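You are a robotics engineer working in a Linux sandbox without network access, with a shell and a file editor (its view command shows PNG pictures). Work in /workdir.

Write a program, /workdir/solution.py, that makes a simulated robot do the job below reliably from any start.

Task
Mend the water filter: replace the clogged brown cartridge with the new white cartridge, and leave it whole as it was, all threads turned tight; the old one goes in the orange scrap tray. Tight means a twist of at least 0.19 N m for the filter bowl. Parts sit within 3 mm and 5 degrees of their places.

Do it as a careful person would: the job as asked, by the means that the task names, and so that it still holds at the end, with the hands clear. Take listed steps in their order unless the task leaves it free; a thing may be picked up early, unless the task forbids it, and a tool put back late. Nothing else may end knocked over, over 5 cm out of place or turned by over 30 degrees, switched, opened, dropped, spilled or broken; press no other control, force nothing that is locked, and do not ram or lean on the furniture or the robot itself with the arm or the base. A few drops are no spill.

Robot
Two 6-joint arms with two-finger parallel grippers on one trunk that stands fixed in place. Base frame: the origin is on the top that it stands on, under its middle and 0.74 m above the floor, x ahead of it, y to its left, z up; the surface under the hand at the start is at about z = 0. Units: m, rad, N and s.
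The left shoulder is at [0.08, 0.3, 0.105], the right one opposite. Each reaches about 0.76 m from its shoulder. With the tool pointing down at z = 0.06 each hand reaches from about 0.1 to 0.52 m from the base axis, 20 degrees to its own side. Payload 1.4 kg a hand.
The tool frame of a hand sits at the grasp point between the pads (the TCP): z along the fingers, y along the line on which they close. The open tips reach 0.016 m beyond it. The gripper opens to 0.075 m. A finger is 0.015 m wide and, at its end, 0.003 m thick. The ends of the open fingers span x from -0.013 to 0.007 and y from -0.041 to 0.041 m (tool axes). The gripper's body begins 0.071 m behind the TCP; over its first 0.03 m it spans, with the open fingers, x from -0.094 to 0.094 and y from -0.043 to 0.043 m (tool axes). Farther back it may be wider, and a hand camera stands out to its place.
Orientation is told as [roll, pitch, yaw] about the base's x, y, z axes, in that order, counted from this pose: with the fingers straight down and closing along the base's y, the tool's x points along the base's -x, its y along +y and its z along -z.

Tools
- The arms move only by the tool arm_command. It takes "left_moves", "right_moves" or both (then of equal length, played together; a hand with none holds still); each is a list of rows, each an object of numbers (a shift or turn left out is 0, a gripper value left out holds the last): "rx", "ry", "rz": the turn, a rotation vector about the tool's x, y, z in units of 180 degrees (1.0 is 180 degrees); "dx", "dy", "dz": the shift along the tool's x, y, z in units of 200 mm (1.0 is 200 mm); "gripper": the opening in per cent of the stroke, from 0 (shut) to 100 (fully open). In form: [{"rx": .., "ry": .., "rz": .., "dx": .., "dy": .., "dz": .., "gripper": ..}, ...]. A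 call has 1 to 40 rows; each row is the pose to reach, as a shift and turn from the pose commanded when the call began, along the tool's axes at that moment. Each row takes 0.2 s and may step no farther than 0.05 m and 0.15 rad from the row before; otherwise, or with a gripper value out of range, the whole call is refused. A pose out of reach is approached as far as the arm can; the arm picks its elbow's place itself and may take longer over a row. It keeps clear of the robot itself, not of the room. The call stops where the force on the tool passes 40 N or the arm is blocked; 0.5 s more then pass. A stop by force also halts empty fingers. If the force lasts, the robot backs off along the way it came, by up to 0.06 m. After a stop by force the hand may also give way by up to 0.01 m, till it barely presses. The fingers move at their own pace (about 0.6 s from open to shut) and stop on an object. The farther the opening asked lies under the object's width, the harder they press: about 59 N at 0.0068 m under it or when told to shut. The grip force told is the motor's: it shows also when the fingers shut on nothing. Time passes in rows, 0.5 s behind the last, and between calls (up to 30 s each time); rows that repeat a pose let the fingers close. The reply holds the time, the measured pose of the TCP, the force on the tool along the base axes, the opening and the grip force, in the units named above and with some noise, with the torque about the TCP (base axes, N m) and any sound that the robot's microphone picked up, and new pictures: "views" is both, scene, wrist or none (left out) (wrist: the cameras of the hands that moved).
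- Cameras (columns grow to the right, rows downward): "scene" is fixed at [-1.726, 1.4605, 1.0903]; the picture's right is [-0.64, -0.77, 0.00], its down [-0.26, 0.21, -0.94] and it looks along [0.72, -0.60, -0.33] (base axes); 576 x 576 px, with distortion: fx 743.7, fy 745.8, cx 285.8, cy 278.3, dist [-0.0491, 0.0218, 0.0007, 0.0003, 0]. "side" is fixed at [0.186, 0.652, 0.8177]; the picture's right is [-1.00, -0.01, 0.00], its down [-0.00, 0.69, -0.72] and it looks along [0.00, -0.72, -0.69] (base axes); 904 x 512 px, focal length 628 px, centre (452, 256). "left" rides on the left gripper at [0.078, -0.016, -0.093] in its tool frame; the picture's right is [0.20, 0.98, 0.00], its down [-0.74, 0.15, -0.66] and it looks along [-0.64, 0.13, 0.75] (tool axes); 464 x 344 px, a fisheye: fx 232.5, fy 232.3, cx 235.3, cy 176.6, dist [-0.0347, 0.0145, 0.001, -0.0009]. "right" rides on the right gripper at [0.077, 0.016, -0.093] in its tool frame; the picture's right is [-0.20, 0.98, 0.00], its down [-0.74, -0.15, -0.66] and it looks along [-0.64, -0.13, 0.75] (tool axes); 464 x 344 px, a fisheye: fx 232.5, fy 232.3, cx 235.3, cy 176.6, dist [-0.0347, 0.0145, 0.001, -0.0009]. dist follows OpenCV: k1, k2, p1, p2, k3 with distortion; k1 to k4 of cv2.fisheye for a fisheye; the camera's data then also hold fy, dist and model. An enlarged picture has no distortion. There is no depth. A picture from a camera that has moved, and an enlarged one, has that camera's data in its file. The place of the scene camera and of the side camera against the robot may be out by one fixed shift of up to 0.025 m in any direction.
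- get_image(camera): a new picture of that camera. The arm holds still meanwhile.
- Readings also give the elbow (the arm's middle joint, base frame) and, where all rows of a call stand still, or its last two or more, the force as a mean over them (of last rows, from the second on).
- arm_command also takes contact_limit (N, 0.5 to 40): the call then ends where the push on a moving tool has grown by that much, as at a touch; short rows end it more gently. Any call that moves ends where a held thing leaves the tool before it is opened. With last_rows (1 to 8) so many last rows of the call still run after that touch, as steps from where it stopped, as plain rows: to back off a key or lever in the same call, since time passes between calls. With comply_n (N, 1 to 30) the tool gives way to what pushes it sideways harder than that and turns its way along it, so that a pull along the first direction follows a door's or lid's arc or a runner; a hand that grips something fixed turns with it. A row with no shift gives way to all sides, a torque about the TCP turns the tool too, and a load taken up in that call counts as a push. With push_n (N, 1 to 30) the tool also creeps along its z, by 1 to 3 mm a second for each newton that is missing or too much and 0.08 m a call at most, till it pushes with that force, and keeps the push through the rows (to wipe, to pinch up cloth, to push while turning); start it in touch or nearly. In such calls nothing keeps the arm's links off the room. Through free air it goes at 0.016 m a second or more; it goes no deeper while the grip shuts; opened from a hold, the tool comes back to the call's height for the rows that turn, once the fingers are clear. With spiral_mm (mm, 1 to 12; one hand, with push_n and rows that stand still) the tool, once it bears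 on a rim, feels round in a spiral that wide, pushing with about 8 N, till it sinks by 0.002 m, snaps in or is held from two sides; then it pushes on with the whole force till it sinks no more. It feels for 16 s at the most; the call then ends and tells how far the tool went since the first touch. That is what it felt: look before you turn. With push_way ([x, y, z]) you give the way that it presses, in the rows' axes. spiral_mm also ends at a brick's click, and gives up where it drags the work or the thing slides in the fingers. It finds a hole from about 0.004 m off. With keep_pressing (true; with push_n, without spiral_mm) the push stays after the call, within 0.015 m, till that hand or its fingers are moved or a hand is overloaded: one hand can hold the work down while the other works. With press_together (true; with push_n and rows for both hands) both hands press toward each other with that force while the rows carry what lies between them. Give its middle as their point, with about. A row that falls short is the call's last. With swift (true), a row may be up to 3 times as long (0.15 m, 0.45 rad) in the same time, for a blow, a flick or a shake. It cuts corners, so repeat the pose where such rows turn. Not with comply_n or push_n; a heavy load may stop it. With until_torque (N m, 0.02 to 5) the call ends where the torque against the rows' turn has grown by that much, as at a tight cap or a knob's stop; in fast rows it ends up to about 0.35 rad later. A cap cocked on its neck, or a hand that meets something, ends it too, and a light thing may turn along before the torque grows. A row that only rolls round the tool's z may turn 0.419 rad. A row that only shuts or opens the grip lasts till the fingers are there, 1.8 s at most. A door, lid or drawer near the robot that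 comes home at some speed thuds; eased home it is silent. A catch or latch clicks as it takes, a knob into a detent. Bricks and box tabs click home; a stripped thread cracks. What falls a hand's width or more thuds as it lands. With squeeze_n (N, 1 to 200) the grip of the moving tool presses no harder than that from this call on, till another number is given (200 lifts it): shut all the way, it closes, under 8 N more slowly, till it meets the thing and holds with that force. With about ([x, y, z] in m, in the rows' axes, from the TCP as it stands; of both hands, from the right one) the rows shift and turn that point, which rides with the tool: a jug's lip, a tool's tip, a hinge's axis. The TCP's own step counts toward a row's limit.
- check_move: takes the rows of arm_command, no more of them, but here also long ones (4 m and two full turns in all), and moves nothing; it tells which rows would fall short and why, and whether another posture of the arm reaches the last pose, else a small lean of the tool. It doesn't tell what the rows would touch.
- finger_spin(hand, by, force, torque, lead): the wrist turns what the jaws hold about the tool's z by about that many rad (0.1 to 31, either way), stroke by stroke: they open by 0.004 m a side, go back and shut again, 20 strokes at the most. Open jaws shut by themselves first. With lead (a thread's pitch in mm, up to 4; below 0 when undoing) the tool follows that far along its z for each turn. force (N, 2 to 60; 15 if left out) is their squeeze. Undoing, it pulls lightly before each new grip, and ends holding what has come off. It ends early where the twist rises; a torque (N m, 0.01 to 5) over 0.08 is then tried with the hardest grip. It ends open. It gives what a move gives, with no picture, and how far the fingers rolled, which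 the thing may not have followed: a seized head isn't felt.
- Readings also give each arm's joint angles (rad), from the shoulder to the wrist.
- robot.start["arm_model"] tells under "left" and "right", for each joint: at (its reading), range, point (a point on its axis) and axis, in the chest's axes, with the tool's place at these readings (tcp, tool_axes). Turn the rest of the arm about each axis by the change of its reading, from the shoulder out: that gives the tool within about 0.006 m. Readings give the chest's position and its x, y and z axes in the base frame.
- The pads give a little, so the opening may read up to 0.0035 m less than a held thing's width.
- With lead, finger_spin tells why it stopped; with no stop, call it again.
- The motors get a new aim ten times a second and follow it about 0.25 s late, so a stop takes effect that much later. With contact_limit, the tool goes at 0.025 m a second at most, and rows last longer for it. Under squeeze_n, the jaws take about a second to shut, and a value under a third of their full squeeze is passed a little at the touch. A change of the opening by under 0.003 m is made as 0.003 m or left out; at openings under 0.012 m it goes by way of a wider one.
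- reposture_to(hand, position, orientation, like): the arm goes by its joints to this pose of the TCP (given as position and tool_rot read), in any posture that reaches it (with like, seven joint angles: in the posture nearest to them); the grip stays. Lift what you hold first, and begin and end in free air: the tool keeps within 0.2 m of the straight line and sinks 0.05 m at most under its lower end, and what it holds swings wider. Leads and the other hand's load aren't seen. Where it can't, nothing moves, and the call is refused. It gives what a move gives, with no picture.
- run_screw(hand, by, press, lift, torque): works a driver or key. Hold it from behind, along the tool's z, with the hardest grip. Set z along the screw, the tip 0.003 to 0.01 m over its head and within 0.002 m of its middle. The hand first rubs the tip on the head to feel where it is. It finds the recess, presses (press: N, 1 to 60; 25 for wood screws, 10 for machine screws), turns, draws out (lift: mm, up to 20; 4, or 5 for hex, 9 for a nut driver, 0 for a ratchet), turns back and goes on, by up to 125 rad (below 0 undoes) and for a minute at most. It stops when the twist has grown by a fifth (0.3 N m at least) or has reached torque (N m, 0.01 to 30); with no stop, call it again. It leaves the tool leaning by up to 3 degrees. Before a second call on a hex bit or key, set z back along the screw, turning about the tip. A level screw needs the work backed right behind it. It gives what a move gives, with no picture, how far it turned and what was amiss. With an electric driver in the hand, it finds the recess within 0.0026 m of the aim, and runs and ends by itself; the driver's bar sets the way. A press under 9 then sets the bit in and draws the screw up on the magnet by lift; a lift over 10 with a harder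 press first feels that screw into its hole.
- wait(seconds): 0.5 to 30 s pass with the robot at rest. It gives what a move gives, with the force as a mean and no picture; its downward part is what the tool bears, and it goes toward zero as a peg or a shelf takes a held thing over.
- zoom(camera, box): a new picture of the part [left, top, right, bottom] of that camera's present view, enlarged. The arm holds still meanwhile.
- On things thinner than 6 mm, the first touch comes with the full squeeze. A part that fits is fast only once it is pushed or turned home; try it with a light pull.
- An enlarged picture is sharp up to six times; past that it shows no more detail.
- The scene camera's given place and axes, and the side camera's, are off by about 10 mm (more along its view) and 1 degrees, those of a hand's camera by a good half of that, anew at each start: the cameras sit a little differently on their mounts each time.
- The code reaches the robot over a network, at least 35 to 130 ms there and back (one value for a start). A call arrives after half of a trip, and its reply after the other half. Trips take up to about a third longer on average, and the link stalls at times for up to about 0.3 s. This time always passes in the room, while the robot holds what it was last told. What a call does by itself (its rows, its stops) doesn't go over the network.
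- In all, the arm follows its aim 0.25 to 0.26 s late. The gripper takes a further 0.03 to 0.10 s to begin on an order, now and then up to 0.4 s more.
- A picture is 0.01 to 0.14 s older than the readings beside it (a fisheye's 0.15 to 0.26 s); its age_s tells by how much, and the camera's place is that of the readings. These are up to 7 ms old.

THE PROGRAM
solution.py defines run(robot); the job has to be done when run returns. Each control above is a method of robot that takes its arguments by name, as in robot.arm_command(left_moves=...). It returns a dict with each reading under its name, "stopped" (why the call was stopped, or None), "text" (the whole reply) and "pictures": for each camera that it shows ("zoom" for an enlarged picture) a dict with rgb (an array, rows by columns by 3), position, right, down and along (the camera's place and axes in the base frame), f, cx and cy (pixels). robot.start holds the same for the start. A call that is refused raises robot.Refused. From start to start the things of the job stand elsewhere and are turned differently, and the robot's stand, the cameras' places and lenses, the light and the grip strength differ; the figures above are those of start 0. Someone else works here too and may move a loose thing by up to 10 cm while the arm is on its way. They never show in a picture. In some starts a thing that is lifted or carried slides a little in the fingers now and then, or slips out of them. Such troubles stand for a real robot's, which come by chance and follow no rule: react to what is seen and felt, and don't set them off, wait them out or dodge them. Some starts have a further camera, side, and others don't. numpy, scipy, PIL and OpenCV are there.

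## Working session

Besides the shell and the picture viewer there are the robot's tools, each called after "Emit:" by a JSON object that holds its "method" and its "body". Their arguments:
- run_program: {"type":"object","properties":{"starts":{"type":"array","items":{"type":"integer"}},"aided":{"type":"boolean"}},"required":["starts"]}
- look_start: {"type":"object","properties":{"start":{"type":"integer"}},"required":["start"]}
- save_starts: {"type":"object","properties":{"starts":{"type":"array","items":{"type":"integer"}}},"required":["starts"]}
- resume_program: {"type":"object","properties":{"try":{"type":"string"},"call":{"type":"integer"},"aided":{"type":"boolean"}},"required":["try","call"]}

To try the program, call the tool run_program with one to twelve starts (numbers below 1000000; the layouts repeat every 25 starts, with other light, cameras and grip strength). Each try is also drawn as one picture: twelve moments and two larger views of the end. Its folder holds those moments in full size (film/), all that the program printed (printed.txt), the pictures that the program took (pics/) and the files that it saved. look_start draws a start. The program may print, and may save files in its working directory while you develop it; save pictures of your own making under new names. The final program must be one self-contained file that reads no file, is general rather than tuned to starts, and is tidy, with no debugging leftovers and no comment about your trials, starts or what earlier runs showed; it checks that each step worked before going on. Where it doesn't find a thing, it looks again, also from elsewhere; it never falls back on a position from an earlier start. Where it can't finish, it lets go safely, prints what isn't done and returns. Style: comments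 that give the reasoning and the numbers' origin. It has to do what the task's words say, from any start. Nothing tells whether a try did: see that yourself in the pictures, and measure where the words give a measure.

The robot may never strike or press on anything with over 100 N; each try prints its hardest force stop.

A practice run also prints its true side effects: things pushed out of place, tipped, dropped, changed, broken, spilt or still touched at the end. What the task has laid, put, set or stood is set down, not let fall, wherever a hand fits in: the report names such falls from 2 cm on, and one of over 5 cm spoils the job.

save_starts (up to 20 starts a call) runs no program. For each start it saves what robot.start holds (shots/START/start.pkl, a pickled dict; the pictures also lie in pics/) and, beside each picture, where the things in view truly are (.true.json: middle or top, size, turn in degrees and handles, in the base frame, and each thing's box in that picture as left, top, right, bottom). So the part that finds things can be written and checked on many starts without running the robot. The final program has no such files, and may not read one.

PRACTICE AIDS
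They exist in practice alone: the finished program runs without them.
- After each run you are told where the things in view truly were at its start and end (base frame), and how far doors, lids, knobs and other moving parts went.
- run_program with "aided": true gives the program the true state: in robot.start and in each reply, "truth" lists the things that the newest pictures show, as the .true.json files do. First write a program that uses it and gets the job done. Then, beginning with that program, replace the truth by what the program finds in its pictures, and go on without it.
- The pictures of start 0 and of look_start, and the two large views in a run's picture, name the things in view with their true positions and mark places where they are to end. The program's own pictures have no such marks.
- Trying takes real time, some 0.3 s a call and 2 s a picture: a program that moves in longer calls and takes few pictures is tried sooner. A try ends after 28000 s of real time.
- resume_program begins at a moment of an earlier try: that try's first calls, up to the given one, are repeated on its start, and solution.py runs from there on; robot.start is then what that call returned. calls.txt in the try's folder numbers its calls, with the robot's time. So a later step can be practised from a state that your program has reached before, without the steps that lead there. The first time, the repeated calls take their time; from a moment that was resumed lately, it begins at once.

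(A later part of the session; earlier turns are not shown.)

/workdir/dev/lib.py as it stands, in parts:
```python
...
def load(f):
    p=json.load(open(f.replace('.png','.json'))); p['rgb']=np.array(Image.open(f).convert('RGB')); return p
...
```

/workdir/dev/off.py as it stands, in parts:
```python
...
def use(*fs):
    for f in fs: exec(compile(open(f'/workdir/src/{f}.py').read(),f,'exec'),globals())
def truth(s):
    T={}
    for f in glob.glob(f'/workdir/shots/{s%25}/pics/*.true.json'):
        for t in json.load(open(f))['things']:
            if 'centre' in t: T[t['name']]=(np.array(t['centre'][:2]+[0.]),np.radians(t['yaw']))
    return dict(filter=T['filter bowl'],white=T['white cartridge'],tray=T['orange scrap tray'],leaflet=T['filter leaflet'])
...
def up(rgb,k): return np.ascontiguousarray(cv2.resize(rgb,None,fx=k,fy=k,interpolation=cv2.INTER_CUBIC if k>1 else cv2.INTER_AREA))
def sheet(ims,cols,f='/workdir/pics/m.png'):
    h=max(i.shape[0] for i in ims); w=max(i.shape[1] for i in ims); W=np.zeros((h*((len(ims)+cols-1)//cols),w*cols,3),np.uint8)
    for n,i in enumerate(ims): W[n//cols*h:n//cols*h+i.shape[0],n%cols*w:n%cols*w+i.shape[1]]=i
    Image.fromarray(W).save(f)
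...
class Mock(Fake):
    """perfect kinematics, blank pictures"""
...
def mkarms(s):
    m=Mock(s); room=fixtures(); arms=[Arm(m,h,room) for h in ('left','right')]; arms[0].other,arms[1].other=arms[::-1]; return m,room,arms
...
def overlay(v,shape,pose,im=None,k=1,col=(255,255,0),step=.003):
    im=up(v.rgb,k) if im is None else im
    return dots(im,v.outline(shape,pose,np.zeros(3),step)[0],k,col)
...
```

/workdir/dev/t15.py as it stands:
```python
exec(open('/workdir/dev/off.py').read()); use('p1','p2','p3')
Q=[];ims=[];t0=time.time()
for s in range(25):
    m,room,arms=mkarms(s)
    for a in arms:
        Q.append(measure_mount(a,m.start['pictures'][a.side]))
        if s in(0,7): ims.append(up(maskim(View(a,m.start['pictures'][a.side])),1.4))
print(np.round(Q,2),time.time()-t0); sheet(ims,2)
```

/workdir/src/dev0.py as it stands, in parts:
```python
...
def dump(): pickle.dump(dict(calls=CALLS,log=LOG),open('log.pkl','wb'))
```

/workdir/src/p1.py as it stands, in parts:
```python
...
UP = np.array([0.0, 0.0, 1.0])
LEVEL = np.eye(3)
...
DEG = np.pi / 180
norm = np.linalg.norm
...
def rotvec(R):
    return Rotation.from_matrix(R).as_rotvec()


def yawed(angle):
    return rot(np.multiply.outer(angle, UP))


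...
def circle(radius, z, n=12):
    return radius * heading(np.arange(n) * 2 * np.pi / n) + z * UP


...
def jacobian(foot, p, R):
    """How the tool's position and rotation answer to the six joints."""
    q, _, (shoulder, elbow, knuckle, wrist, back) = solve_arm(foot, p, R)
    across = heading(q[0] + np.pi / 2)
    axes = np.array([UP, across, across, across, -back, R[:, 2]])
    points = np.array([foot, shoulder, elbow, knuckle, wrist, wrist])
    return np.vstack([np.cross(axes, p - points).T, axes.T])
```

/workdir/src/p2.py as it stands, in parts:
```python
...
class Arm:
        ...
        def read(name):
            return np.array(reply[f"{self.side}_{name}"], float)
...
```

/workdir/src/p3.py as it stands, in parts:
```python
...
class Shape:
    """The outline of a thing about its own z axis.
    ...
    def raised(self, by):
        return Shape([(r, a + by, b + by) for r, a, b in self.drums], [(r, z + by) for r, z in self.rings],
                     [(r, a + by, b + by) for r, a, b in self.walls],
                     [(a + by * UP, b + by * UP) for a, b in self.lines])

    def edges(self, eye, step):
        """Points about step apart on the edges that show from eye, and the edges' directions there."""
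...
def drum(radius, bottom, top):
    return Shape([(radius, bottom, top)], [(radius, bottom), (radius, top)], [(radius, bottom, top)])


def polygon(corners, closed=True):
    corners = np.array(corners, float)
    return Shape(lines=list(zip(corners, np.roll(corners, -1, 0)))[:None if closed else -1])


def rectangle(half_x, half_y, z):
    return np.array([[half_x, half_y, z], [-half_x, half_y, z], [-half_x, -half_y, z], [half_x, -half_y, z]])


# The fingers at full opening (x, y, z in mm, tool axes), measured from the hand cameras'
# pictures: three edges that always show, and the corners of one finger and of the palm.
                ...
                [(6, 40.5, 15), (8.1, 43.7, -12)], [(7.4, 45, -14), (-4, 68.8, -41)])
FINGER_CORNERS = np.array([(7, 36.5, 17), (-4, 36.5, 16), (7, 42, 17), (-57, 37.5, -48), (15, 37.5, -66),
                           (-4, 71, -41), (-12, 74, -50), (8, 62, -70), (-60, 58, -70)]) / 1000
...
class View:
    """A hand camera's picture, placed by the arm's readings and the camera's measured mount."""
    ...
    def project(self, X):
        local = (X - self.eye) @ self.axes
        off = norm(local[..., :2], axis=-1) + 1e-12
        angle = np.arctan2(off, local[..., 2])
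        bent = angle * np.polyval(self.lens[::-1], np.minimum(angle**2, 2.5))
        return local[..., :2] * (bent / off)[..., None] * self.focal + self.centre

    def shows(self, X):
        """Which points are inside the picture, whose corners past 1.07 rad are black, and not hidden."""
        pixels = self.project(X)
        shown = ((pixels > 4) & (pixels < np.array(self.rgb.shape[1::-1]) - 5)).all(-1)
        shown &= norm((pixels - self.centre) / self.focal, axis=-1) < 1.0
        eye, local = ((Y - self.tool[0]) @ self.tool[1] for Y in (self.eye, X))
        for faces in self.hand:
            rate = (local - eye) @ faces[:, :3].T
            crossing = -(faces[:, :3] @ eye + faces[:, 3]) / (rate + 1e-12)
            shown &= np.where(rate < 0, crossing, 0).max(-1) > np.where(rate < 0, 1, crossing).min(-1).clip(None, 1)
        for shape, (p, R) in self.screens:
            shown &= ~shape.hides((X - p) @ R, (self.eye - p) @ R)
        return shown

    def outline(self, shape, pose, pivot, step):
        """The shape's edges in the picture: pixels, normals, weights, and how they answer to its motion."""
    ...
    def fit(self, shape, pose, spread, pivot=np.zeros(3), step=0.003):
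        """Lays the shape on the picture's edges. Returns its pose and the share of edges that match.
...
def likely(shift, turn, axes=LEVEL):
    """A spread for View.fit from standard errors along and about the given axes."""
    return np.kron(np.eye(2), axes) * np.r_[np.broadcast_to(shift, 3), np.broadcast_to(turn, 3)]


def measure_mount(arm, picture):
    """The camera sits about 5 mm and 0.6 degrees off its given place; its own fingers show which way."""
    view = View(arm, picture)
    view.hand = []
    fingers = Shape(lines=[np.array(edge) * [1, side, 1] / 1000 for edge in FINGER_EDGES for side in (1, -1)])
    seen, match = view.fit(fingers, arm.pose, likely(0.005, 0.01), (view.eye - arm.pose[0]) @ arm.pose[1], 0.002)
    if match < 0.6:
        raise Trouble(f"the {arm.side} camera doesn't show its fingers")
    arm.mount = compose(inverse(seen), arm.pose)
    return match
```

View /workdir/pics/m.png

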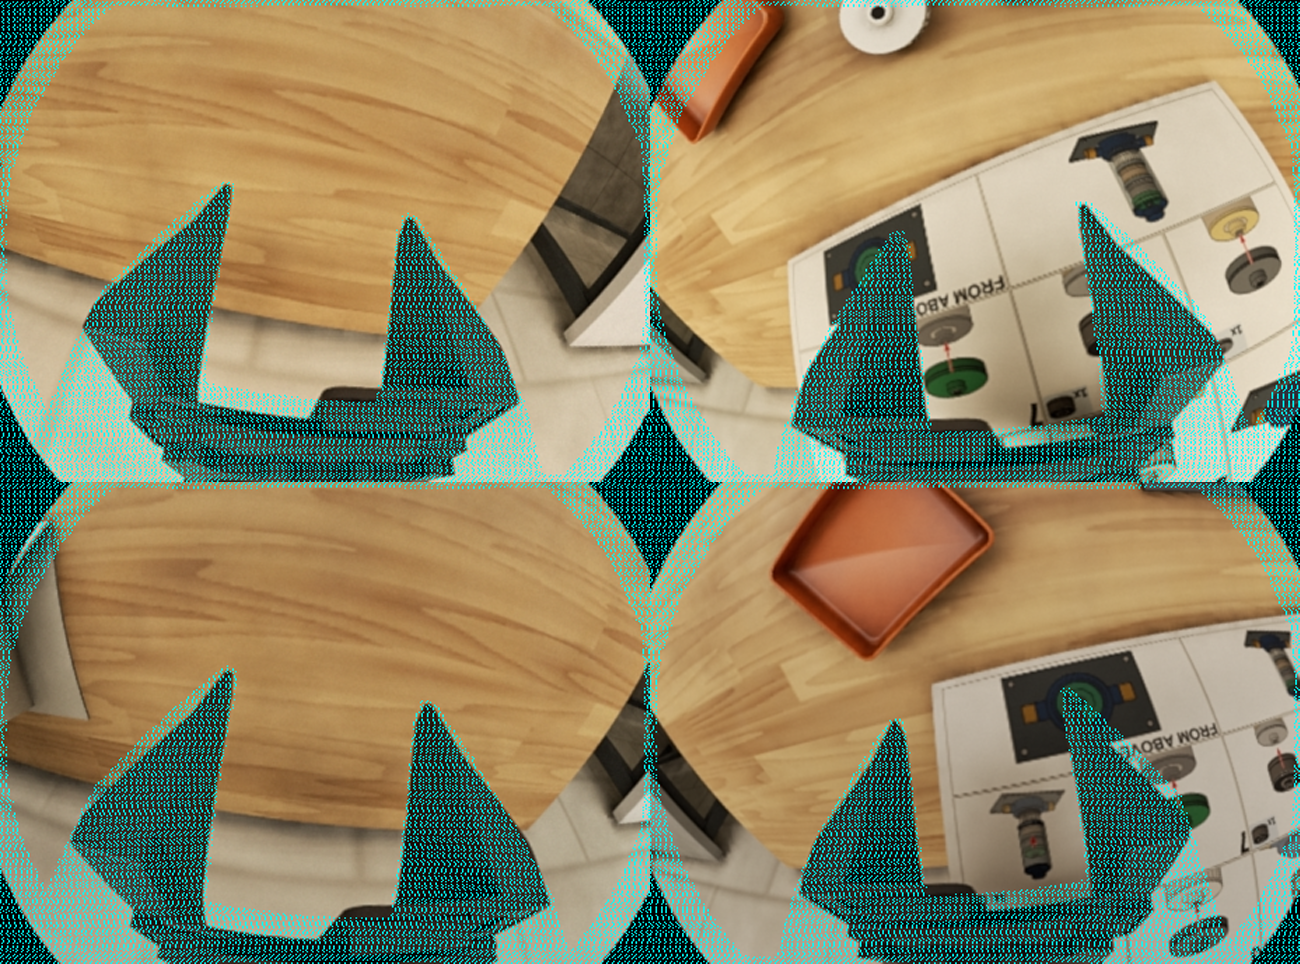

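```bash
cd /workdir && cat > dev/t16.py <<'EOF'
exec(open('/workdir/dev/off.py').read()); use('p1','p2','p3')
F=np.load('/workdir/dev/fingers.npy'); print(F.shape); print((F*1000).round(1).reshape(len(F),-1))
m=Mock(0); p=m.start['pictures']['left']; yy,xx=np.mgrid[:344,:464]; r=np.hypot((xx-p['cx'])/p['f'],(yy-p['cy'])/p['fy'])
print([(round(a,2),int(p['rgb'][(r>a)&(r<a+.01)&(yy<150)].mean())) for a in np.arange(1.0,1.14,.01)])
for s in (3,11,17):
    p=Mock(s).start['pictures']['right']; r=np.hypot((xx-p['cx'])/p['f'],(yy-p['cy'])/p['fy']); print(p['f'],[int(p['rgb'][(r>a)&(r<a+.01)&(yy<150)].mean()) for a in np.arange(1.0,1.14,.01)])
EOF
python dev/t16.py; cat dev/t10.py | head -30
```

```text
(8, 2, 3)
[[  5.   37.7  16.   -3.   37.3  14.5]
 [ -5.1  36.9  13.  -44.9  39.  -36.1]
 [  5.9  40.3  15.    8.2  43.9 -11.9]
 [  7.5  45.  -14.   -4.9  68.  -41.5]
 [  5.  -38.3  15.6  -3.  -37.6  14.3]
 [ -5.  -37.2  13.  -45.1 -38.1 -36. ]
 [  6.2 -40.7  15.    8.  -43.5 -12. ]
 [  7.3 -44.9 -14.   -3.  -69.7 -40.7]]
[(np.float64(1.0), 130), (np.float64(1.01), 130), (np.float64(1.02), 131), (np.float64(1.03), 131), (np.float64(1.04), 133), (np.float64(1.05), 138), (np.float64(1.06), 141), (np.float64(1.07), 144), (np.float64(1.08), 148), (np.float64(1.09), 118), (np.float64(1.1), 4), (np.float64(1.11), 0), (np.float64(1.12), 0), (np.float64(1.13), 0)]
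232.5 [127, 126, 125, 126, 131, 134, 138, 142, 147, 114, 0, 0, 1, 0]
232.5 [125, 125, 129, 135, 142, 148, 153, 159, 164, 122, 0, 0, 0, 0]
232.5 [150, 150, 148, 148, 148, 147, 146, 144, 145, 114, 1, 0, 0, 0]
__name__='x'; exec(open('/workdir/dev/t8.py').read())
import sys
# canonical: right hand (near finger at +y). lines: tip edge, inner edge, outer edge, outer 2
near=[[(5,37.5,16),(-3,37.3,14.5)],[(-5,37.3,13),(-45,38.3,-36)],[(6,40.5,15),(8,43.5,-12)],[(7.5,45,-14),(-4,69,-41)]]
far=[[(a[0],-a[1],a[2]),(b[0],-b[1],b[2])] for a,b in near]
Ls=np.array(near+far,float)/1000
def shape(h): return Shape(lines=[(a*[1,1 if h=='right' else -1,1],b*[1,1 if h=='right' else -1,1]) for a,b in Ls])
cams={(s,h):toolcam(s,h) for s in range(25) for h in ('left','right')}
res={}
for it in range(6):
    A=[[] for _ in Ls]; T=[]
    for (s,h),C in cams.items():
        r=fit(shape(h),[C],np.zeros(3),np.eye(3),[.005]*3+[.01]*3,pivot=C.p,step=0.001); res[s,h]=r
        if r['q']<0.5: continue
        m=np.array([1,1 if h=='right' else -1,1]); T.append(np.r_[r['p']*m,r['tot'][3:]*m*m[1],r['tot'][:3]*m])
        for k,(a,b) in enumerate(Ls):
            i=r['I']==200+k; t=(r['P'][i]*m-a)@(b-a)/((b-a)@(b-a)); g=r['J'][i,:3]*m; gg=np.linalg.norm(g,axis=1)
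            A[k].append(np.c_[t,g*(r['res'][i]/gg**2)[:,None],r['w'][i]/(1+r['res'][i]**2)])
    T=np.array(T); print(len(T),'mean',(T.mean(0)*1000).round(1),'sd',(T.std(0)*1000).round(1),'q',np.median([r['q'] for r in res.values()]))
    for k in range(len(Ls)):
        a=np.vstack(A[k]); B=np.c_[1-a[:,0],a[:,0]]*a[:,4:]**.5; Ls[k]+=np.linalg.lstsq(B,a[:,1:4]*a[:,4:]**.5,rcond=None)[0]
print((Ls*1000).round(1).tolist()); print({k:round(r['q'],2) for k,r in res.items()})
np.save('dev/fingers.npy',Ls)
sheet([overlay(cams[k],shape(k[1]),res[k]['p'],res[k]['R'],k=2)[180:560,180:800] for k in sorted(res,key=lambda k:res[k]['q'])[:8]+[(0,'left'),(21,'right'),(6,'right'),(6,'left')]],3,'pics/m.png')
print(res[6,'right']['p'],res[6,'left']['p'])
```

```bash
cd /workdir && python - <<'EOF'
s=open('src/p3.py').read()
a=s.index("# The fingers at full opening"); b=s.index("FINGER_CORNERS =")
s=s[:a]+'''# The right hand at full opening (x, y, z in mm, tool axes; the left is its mirror image), measured
# from its camera's pictures: the finger edges that always show, and the corners of a finger and the palm.
FINGER_EDGES = np.array([
    [(5, 37.7, 16), (-3, 37.3, 14.5)], [(5, -38.3, 15.6), (-3, -37.6, 14.3)],
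    [(-5.1, 36.9, 13), (-44.9, 39, -36.1)], [(-5, -37.2, 13), (-45.1, -38.1, -36)],
    [(5.9, 40.3, 15), (8.2, 43.9, -11.9)], [(6.2, -40.7, 15), (8, -43.5, -12)],
    [(7.5, 45, -14), (-4.9, 68, -41.5)], [(7.3, -44.9, -14), (-3, -69.7, -40.7)]]) / 1000
'''+s[b:]
s=s.replace("fingers = Shape(lines=[np.array(edge) * [1, side, 1] / 1000 for edge in FINGER_EDGES for side in (1, -1)])","fingers = Shape(lines=FINGER_EDGES * arm.mirror)")
s=s.replace("past 1.07 rad","past 1.09 rad").replace("axis=-1) < 1.0\n","axis=-1) < 1.07\n")
open('src/p3.py','w').write(s)
EOF
python dev/t15.py
cat > src/p4.py <<'EOF'


# ------------------------------------------------------------------- parts
# Sizes are measured from pictures. A part's z starts at its underside.

def cartridge():
    return drum(0.026, 0, 0.025)


SPIGOT = Shape([(0.008, 0, 0.006)], [(0.004, 0.007)], [(0.008, 0, 0.005)])
PLATE = rectangle(0.084, 0.0525, 0.006)
BASE = polygon(PLATE) + drum(0.04, 0.006, 0.032) + Shape([(0.03, 0.032, 0.04)], [(0.038, 0.034)])
BOWL = Shape([(0.034, 0, 0.012), (0.034, 0.1225, 0.1255), (0.017, 0.1275, 0.1455)],
             [(0.034, 0.012), (0.034, 0.1225), (0.032, 0.1275)], [(0.034, 0.012, 0.1225)])
BOWL_SEAT = 0.0345
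TRAY = polygon(rectangle(0.065, 0.055, 0.028))
LEAFLET = np.array([[-0.21, -0.097, 0], [0.21, -0.097, 0], [0.21, 0.028, 0.265], [-0.21, 0.028, 0.265]])
EOF
cat > dev/t17.py <<'EOF'
exec(open('/workdir/dev/off.py').read()); use('p1','p2','p3','p4')
RUNS={0:'019_start0',2:'020_start2',3:'020_start3',9:'020_start9',16:'020_start16',11:'020_start11'}
def views(s,run=None):
    m,room,arms=mkarms(s%25); A={a.side:a for a in arms}; L=pickle.load(open(f'/workdir/runs/{run or RUNS[s]}/log.pkl','rb'))['log']; V=[]
    for k,l in enumerate(L[:16]):
        a=A[l['side']]; a.pose=l['pose']; a.gap=l['gap']
        if k<2: measure_mount(a,l['pic'])
        V.append(View(a,l['pic']))
    return V
CLOSED=BASE+BOWL.raised(BOWL_SEAT)+drum(.0275,.067,.077)+drum(.0275,.102,.112)+drum(.0275,.137,.147)+Shape([(.026,.04,.147)])
WHITE=cartridge()+SPIGOT.raised(.025)
if __name__=='__main__':
  print([ (t['name'],t['size']) for t in json.load(open('/workdir/shots/0/pics/000_side.true.json'))['things'] if 'size' in t and ('tray' in t['name'] or 'leaf' in t['name'])])
  ims=[]
  for s in (0,2,16):
    T=truth(s); V=views(s)
    for k,v in enumerate(V):
        im=v.rgb.copy(); n=0
        for name,sh,piv in (('filter',CLOSED,.1),('white',WHITE,.02),('tray',TRAY,.02),('leaflet',polygon(LEAFLET),.13)):
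            P=(T[name][0],yawed(T[name][1])); c=P[0]+piv*UP
            if len(v.outline(sh,P,np.zeros(3),.003)[0])<30: continue
            S=np.hstack([likely(.008,.005),np.vstack([np.cross(LEVEL,c-v.eye).T,LEVEL])*.04])
            Q,q=v.fit(sh,P,S,piv*UP,.003 if name!='leaflet' else .008)
            if q>.45: print(s,k,name[:3],'%.2f'%q,((Q[0]+Q[1]@(piv*UP)-c)*1000).round(),(rotvec(Q[1]@P[1].T)/DEG).round(1)); n+=1
            overlay(v,sh,Q,im,col=(0,255,0) if q>.45 else (255,0,0),step=.006)
        if n: ims.append(up(im,.66))
  sheet(ims[:30],5)
EOF
python dev/t17.py | paste - - - | cut -c1-230
```

```text
[0.94 0.84 0.95 0.89 0.96 0.87 0.87 0.88 0.89 0.99 0.98 0.95 0.88 0.94 0.98 0.87 0.97 0.93 0.92 0.9  0.99 0.87 0.96 0.87 0.99 0.95 0.93 0.91 0.96 0.9  0.88 0.97 0.98 0.9  0.93 0.98 0.92 0.96 0.91
 0.85 0.88 0.96 0.97 0.89 0.93 0.99 0.96 0.96 0.85 0.92] 1.874690055847168
[('orange scrap tray', [0.116, 0.096]), ('filter leaflet', [0.42, 0.193, 0.265]), ('orange scrap tray', [0.13, 0.11, 0.028])]	0 1 whi 0.78 [  4. -15.   0.] [-2.2 -0.3  0.3]	0 1 lea 0.95 [ 5. 12. -1.] [-3.   2.   4.9]
0 2 fil 0.54 [-6.  6. 11.] [-0.1 -1.  -1.3]	0 2 whi 0.72 [-13.  -5.   3.] [-0.5 -0.  -1.3]	0 2 tra 0.64 [-18.  -1.  -2.] [ 0.5 -0.1 -1.4]
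0 2 lea 0.71 [-7. -3. 17.] [-2.   0.9 -1.8]	0 3 tra 0.91 [-30. -23.  -9.] [-2.2  3.5  1.6]	0 3 lea 0.88 [-28.  -5. -18.] [-2.5  3.6  2.3]
0 4 lea 0.82 [ -0.  11. -23.] [0.8 3.6 1.1]	0 5 fil 0.58 [  2. -29.   3.] [-3.6  1.5  1.5]	0 5 whi 0.76 [  2. -31.   8.] [-3.7  0.1  0.6]
0 5 tra 0.78 [  8. -35.  11.] [-3.1  0.   2.7]	0 5 lea 0.67 [  1. -16. -12.] [-2.9  0.2  2.7]	0 7 fil 0.53 [19. -5.  1.] [-1.4 -3.2  2.7]
0 7 whi 0.75 [32. -5. 12.] [-1.4 -3.   1.7]	0 7 tra 0.81 [ 40. -13.   3.] [-0.9 -3.7  1.7]	0 7 lea 0.74 [35. 11.  4.] [-1.6 -2.8  3. ]
0 9 fil 0.48 [24.  8.  7.] [-0.4 -4.9  0.3]	0 11 fil 0.47 [  4. -19.  -5.] [-3.8 -2.4 -0.5]	0 11 whi 0.89 [ 13. -21.  -5.] [-2.4 -1.2 -0.1]
0 11 lea 0.71 [15. -8. -7.] [-2.5 -1.7  2.6]	0 12 fil 0.79 [-7.  6. 21.] [-0.8 -1.5 -2.3]	0 12 lea 0.87 [-3. -4. 19.] [-1.6  0.4 -0.3]
0 13 whi 0.93 [-21. -23. -13.] [-2.7  2.4  0.2]	0 13 tra 0.90 [-24. -31.  -5.] [-4.1  2.6  2.2]	0 13 lea 0.88 [-24.  -9.  -9.] [-5.   1.   1.9]
0 15 lea 0.72 [  3. -14. -13.] [-4.9  3.9  1.4]	2 1 lea 0.48 [ 2. -2.  1.] [ 0.4 -0.  -0.7]	2 2 fil 0.52 [ -9. -17.  52.] [-4.  -1.  -1.2]
2 2 whi 0.84 [  0. -35.  31.] [-4.7 -0.9 -1. ]	2 2 tra 0.76 [  1. -24.  22.] [-4.  -1.7 -1.6]	2 2 lea 0.65 [-20. -28.  60.] [-4.3 -1.5 -2.2]
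2 3 lea 0.65 [  9. -12.  -4.] [ 0.4 -0.5 -0.8]	2 4 fil 0.54 [28. -1. 33.] [-2.  -3.8  0.8]	2 4 tra 0.76 [19. -9.  4.] [-0.7 -0.9  1.6]
2 4 lea 0.56 [  8. -10.  37.] [-2.2 -0.2  0.4]	2 5 whi 0.74 [10.  5. 11.] [ 1.  -1.5 -0.2]	2 5 lea 0.73 [ 8.  6. 10.] [ 0.7 -1.3 -0.2]
2 7 whi 0.75 [-3. 17.  5.] [ 1.5 -0.2  0.9]	2 7 tra 0.87 [-10.  13.  -9.] [ 1.4  1.7 -0. ]	2 7 lea 0.95 [ -9.   8. -14.] [ 2.  -0.8 -1.1]
2 9 whi 0.68 [-8. 14.  5.] [1.8 0.6 0.7]	2 9 tra 0.90 [-9. 18. -1.] [ 1.5  0.7 -0.2]	2 11 fil 0.49 [5. 6. 7.] [ 2.4 -1.4 -0.6]
2 11 whi 0.83 [ 8. 10. 10.] [ 1.4 -0.8 -0.3]	2 11 tra 0.76 [-3.  6.  3.] [ 0.4  0.5 -0.5]	2 11 lea 0.62 [ 7.  8. -1.] [ 0.8 -0.5  2. ]
2 12 tra 0.83 [  5. -21.  18.] [-2.7 -0.9  0.3]	2 13 fil 0.79 [ 9. -8.  4.] [-0.9 -1.3 -0.4]	2 13 whi 0.81 [15. -7.  6.] [-0.  -1.1 -1.1]
2 13 lea 0.46 [-1. -4.  0.] [ 2.2 -1.3 -0.2]	2 15 fil 0.48 [9. 9. 3.] [ 0.  -1.7  1.3]	2 15 lea 0.76 [ 0. 11. -6.] [ 4.5 -3.8 -2. ]
16 0 lea 0.60 [-8. -3.  2.] [-0.6  1.3 -0.6]	16 1 tra 0.82 [-25.  -3.  -0.] [-0.4  3.5  1.9]	16 1 lea 0.89 [-13.   6. -14.] [-2.1  2.2  2.7]
16 2 fil 0.53 [  4.  20. -15.] [ 3.2 -1.5 -1.4]	16 2 tra 0.64 [ -7.  18. -32.] [ 4.1 -1.3 -1.9]	16 2 lea 0.61 [  0.   2. -11.] [ 1.   0.8 -0.2]
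16 4 lea 0.87 [ -2.  21. -23.] [1.1 4.8 1.2]	16 5 tra 0.78 [-21.  14.   3.] [1.7 2.6 1.7]	16 5 lea 0.69 [-22.  23.  -7.] [0.9 3.8 2.1]
16 7 fil 0.63 [ -6. -29.  -8.] [-4.3  2.6  1.9]	16 7 tra 0.75 [ -2. -24.   4.] [-2.7  1.   1.7]	16 7 lea 0.74 [-17. -28. -12.] [-3.8  2.8 -0.7]
16 11 tra 0.86 [-28. -32. -18.] [-4.6  2.9  1.5]	16 11 lea 0.67 [-20. -18. -18.] [-3.6  2.4  2.1]	16 12 fil 0.51 [-13.  13.   7.] [ 0.9  0.7 -2.3]
16 12 lea 0.80 [-18.  -4.  -9.] [ 1.8  0.9 -1.8]	16 13 tra 0.91 [-30.  12.  -2.] [1.4 3.4 0.7]	16 13 lea 0.88 [-26.  16. -15.] [1.4 3.4 1.3]
16 14 lea 0.87 [-13.  13. -49.] [3.  4.2 0.3]	16 15 lea 0.58 [-23.   1. -32.] [-2.   4.5  1.7]	
```

View /workdir/pics/m.png

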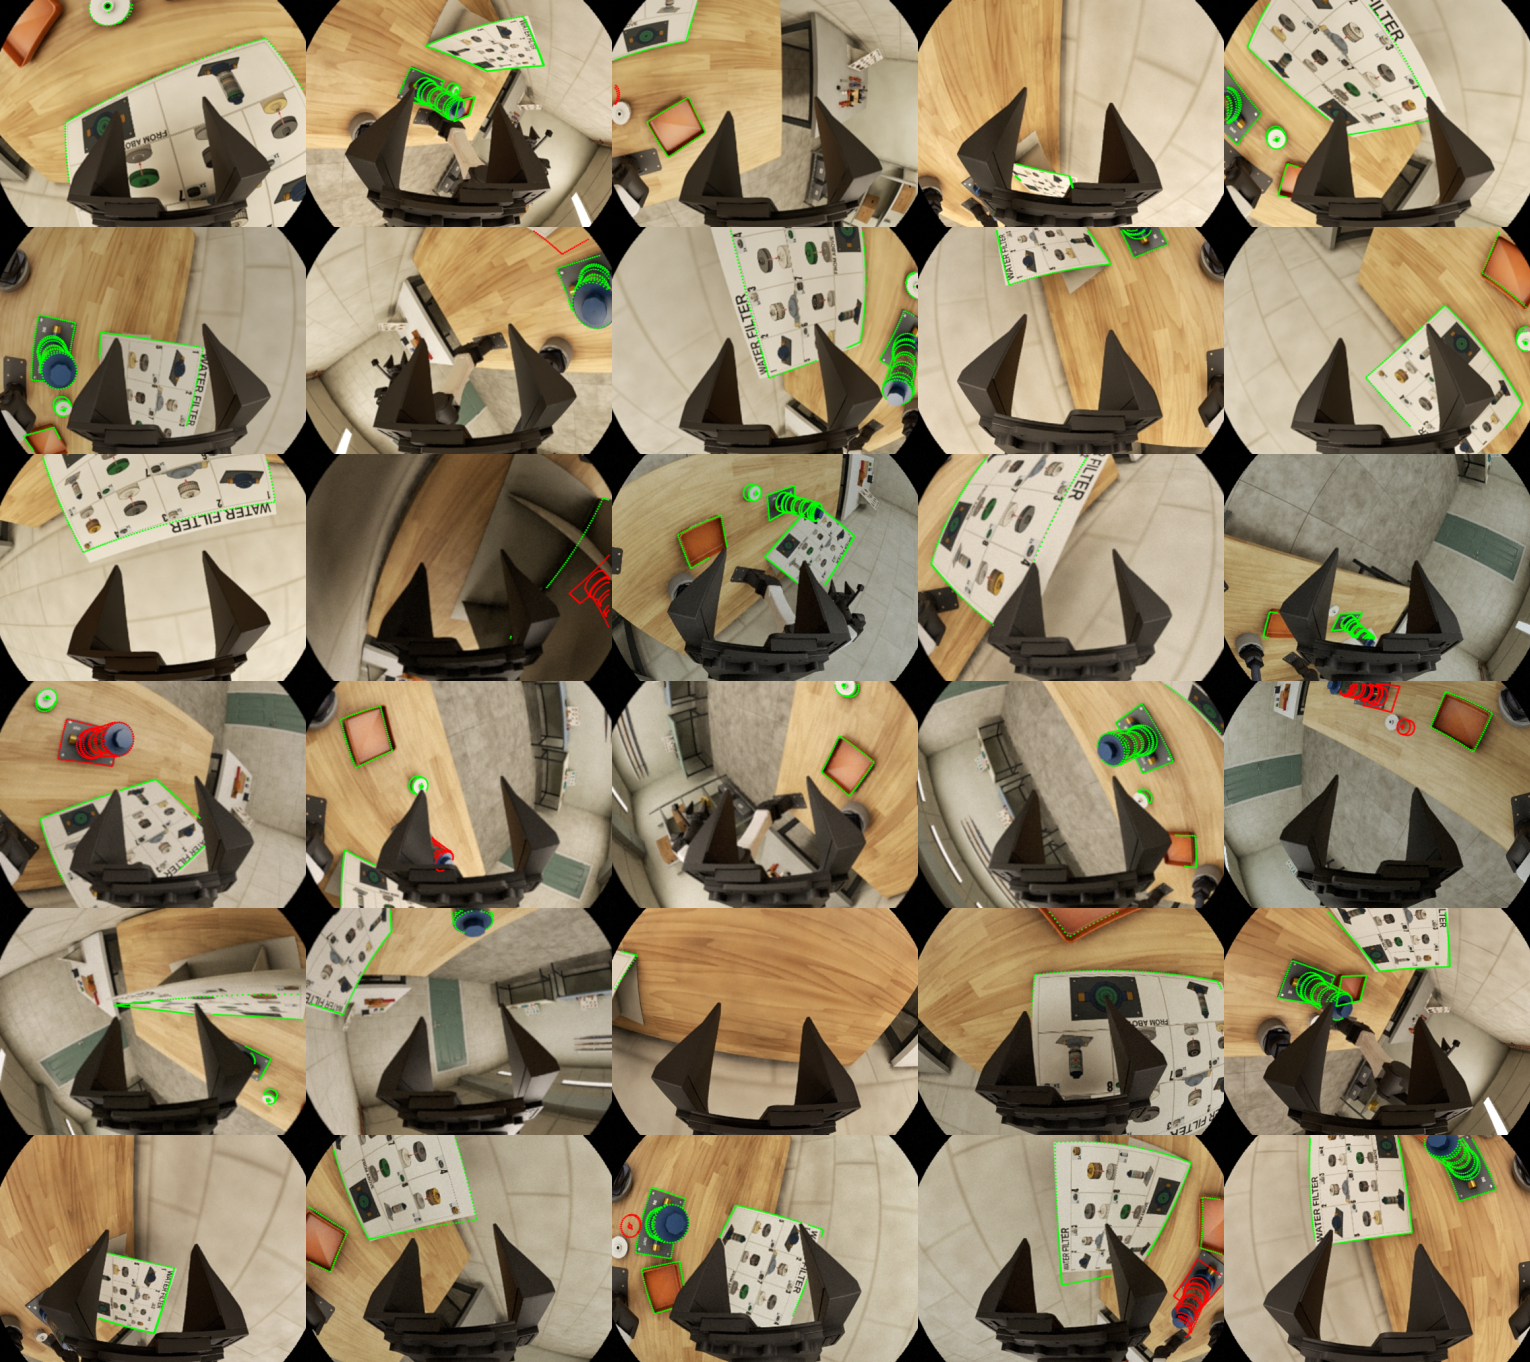

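```bash
cd /workdir && cat > dev/t18.py <<'EOF'
__name__='x'; exec(open('/workdir/dev/t17.py').read())
D={}
for s in RUNS:
    T=truth(s); V=views(s); D[s]=[]
    for k,v in enumerate(V):
        for name,sh,piv,thr in (('filter',CLOSED,.1,.47),('white',WHITE,.02,.7),('tray',TRAY,.02,.7)):
            P=(T[name][0],yawed(T[name][1])); c=P[0]+piv*UP
            n0=len(sh.edges((v.eye-P[0])@P[1],.003)[0])
            S=np.hstack([likely(.008,.005),np.vstack([np.cross(LEVEL,c-v.eye).T,LEVEL])*.04])
            Q,q=v.fit(sh,P,S,piv*UP)
            o=v.outline(sh,Q,piv*UP,.0015)
            if q>thr and len(o[0])>1.3*n0:
                H=(o[3].T*o[2])@o[3]*q/4
                D[s].append(dict(side=v.arm.side,foot=v.arm.foot,tool=v.tool,eye=v.eye,c=c,d=np.r_[Q[0]+Q[1]@(piv*UP)-c,rotvec(Q[1]@P[1].T)],H=H,name=name,k=k))
pickle.dump(D,open('/workdir/dev/sight.pkl','wb'))
EOF
python dev/t18.py; cat > dev/t19.py <<'EOF'
exec(open('/workdir/dev/off.py').read()); use('p1','p2')
D=pickle.load(open('/workdir/dev/sight.pkl','rb'))
for s in D:
  for side in ('left','right'):
    E=[e for e in D[s] if e['side']==side]; A=[];W=[]
    for e in E:
        J=jacobian(e['foot'],*e['tool']); J=np.vstack([J[:3]+np.cross(J[3:].T,e['c']-e['tool'][0]).T,J[3:]])
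        A.append(-J); W.append(np.linalg.inv(np.linalg.inv(e['H']+np.diag([1e2]*3+[10]*3))+np.diag([.003**2]*3+[.01**2]*3)))
    if not E: continue
    N=sum(a.T@w@a for a,w in zip(A,W))+np.eye(6)/.03**2; x=np.linalg.solve(N,sum(a.T@w@e['d'] for a,w,e in zip(A,W,E)))
    r=np.array([(e['d']-a@x)[:3] for a,e in zip(A,E)]); d=np.array([e['d'][:3] for e in E])
    lev=[]
    for e in E:
        w=e['d'][3:]*[1,1,0]; lev.append((e['d'][:3]-np.cross(w,e['c']-e['eye']))[:2])
    print(s,side,len(E),'dq',(x/DEG).round(1),'sd',(np.sqrt(np.diag(np.linalg.inv(N)))/DEG).round(1),'raw %.0f lev %.0f res %.1f'%(norm(d,axis=1).mean()*1e3,norm(lev,axis=1).mean()*1e3,norm(r,axis=1).mean()*1e3))
EOF
python dev/t19.py
```

```text
0 left 2 dq [ 0.6  1.   1.1 -1.3  0.2 -1.2] sd [1.  0.9 1.1 0.8 1.  0.9] raw 14 lev 13 res 7.2
0 right 6 dq [-1.3 -0.1  0.   1.3  2.8  3.2] sd [0.7 0.5 0.5 0.3 0.7 0.4] raw 28 lev 8 res 8.2
2 left 5 dq [ 3.1  0.3  1.5  1.8 -2.4  2.2] sd [0.7 0.7 0.9 0.6 0.7 0.5] raw 41 lev 9 res 9.3
2 right 6 dq [-1.6  0.6 -1.6  2.1  0.6 -2.2] sd [0.7 0.7 0.7 0.4 0.7 0.4] raw 17 lev 7 res 8.8
3 left 5 dq [ 1.6 -0.7  0.2  2.5 -0.8  1.3] sd [0.7 0.6 0.7 0.4 0.7 0.4] raw 23 lev 9 res 6.5
3 right 5 dq [ 0.1  1.4 -3.4  0.9  0.2  2.8] sd [0.8 0.7 0.8 0.5 0.8 0.5] raw 29 lev 8 res 11.3
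9 left 5 dq [ 0.9  0.2 -1.   2.1  1.9  0.5] sd [0.7 0.6 0.6 0.4 0.7 0.4] raw 17 lev 8 res 7.2
9 right 3 dq [-2.   1.  -1.6  3.6  1.9 -1.6] sd [0.9 0.8 0.9 0.5 0.8 0.6] raw 27 lev 4 res 6.5
16 left 2 dq [-1.5  0.   1.3 -3.1  1.5 -2.8] sd [0.8 0.7 0.8 0.6 0.8 0.6] raw 23 lev 9 res 10.7
16 right 2 dq [ 0.9 -1.9  1.6 -4.  -0.1  3.6] sd [1.  0.8 0.8 0.5 0.9 0.6] raw 28 lev 9 res 6.5
11 left 6 dq [-0.6 -0.6 -0.6 -1.3  0.6 -2.3] sd [0.6 0.5 0.6 0.4 0.6 0.4] raw 23 lev 9 res 9.6
11 right 5 dq [ 1.4 -0.2 -2.1 -0.5 -1.1 -0.3] sd [0.8 0.7 0.7 0.4 0.7 0.4] raw 23 lev 5 res 13.0
```

```bash
cd /workdir && cat > dev/t20.py <<'EOF'
__name__='x'; exec(open('/workdir/dev/t17.py').read())
D=pickle.load(open('/workdir/dev/sight.pkl','rb'))
def col(v,X):
    X=X[v.shows(X)]
    if len(X)<3: return None
    L=np.log(v.rgb.astype(np.float32)+10); u=np.rint(v.project(X)).astype(int); c=np.median(L[u[:,1],u[:,0]],0); return np.array([c[0]-c[1],c[2]-c[1],c[1]])
for s in RUNS:
  V=views(s)
  for side in ('left','right'):
    out={}
    for e in D[s]:
        if e['side']!=side: continue
        v=V[e['k']]; c=e['c']+e['d'][:3]
        pts={'filter':[('cap',circle(.026,.062)),('knob',circle(.01,.08))],'white':[('white',circle(.018,.005)),('wood',circle(.06,-.02,24))],'tray':[('tray',np.vstack([circle(.03,-.016),circle(.015,-.016)])),('wood',circle(.11,-.02,24))]}[e['name']]
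        for n,X in pts:
            x=col(v,c+X)
            if x is not None: out.setdefault(n,[]).append(x)
    print(s,side[0],' | '.join(f"{n} "+' '.join('%.2f..%.2f'%(a,b) if i<2 else '%.1f..%.1f'%(a,b) for i,(a,b) in enumerate(zip(np.min(x,0),np.max(x,0)))) for n,x in sorted(out.items()) if n!='knob'))
EOF
python dev/t20.py
```

```text
0 l cap 0.04..0.04 0.00..0.00 4.7..4.7 | white 0.06..0.06 -0.10..-0.10 5.4..5.4 | wood 0.29..0.29 -0.40..-0.40 4.9..4.9
0 r cap -0.31..-0.02 0.04..0.32 4.2..5.1 | tray 0.31..0.31 -0.33..-0.33 5.1..5.1 | white 0.03..0.03 -0.08..-0.07 5.3..5.5 | wood 0.17..0.20 -0.43..-0.36 5.0..5.2
2 l cap -0.26..-0.20 0.18..0.20 4.3..4.5 | tray 0.49..0.61 -0.76..-0.48 4.5..4.6 | white -0.01..-0.01 -0.03..-0.03 5.3..5.3 | wood 0.12..0.15 -0.38..-0.34 4.9..5.0
2 r cap -0.20..-0.20 0.23..0.23 4.6..4.6 | tray 0.28..0.32 -0.29..-0.26 5.1..5.2 | white 0.04..0.05 -0.06..-0.05 5.4..5.5 | wood 0.15..0.20 -0.39..-0.30 5.1..5.3
3 l cap -0.04..0.01 0.08..0.10 4.9..5.0 | tray 0.63..0.64 -0.74..-0.59 4.6..4.8 | white 0.06..0.06 -0.07..-0.07 5.4..5.4 | wood 0.20..0.24 -0.42..-0.36 5.0..5.2
3 r cap -0.07..-0.07 0.09..0.09 4.7..4.7 | tray 0.50..0.63 -0.77..-0.54 4.8..4.9 | white 0.05..0.05 -0.09..-0.09 5.5..5.5 | wood 0.19..0.22 -0.45..-0.36 5.1..5.2
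9 l cap -0.30..-0.01 0.10..0.33 4.6..5.0 | tray 0.42..0.54 -0.60..-0.35 4.9..5.0 | white 0.03..0.03 -0.04..-0.04 5.5..5.5 | wood 0.16..0.21 -0.37..-0.31 5.2..5.3
9 r cap -0.11..-0.11 0.23..0.23 4.3..4.3 | tray 0.33..0.52 -0.56..-0.32 4.9..5.1 | wood 0.16..0.22 -0.36..-0.34 5.2..5.2
16 l cap -0.29..-0.26 0.32..0.38 4.1..4.2
16 r cap -0.32..-0.32 0.28..0.28 4.3..4.3 | tray 0.66..0.66 -0.66..-0.66 4.6..4.6 | wood 0.27..0.27 -0.39..-0.39 4.8..4.8
11 l cap -0.33..-0.04 0.13..0.37 4.2..4.6 | tray 0.51..0.60 -0.65..-0.43 4.6..4.7 | white 0.03..0.03 -0.05..-0.05 5.4..5.4 | wood 0.17..0.22 -0.41..-0.28 5.0..5.1
11 r cap -0.33..-0.33 0.34..0.34 4.4..4.4 | tray 0.38..0.57 -0.58..-0.33 4.9..5.1 | white 0.05..0.05 -0.05..-0.05 5.5..5.5 | wood 0.17..0.24 -0.40..-0.35 5.0..5.3
```

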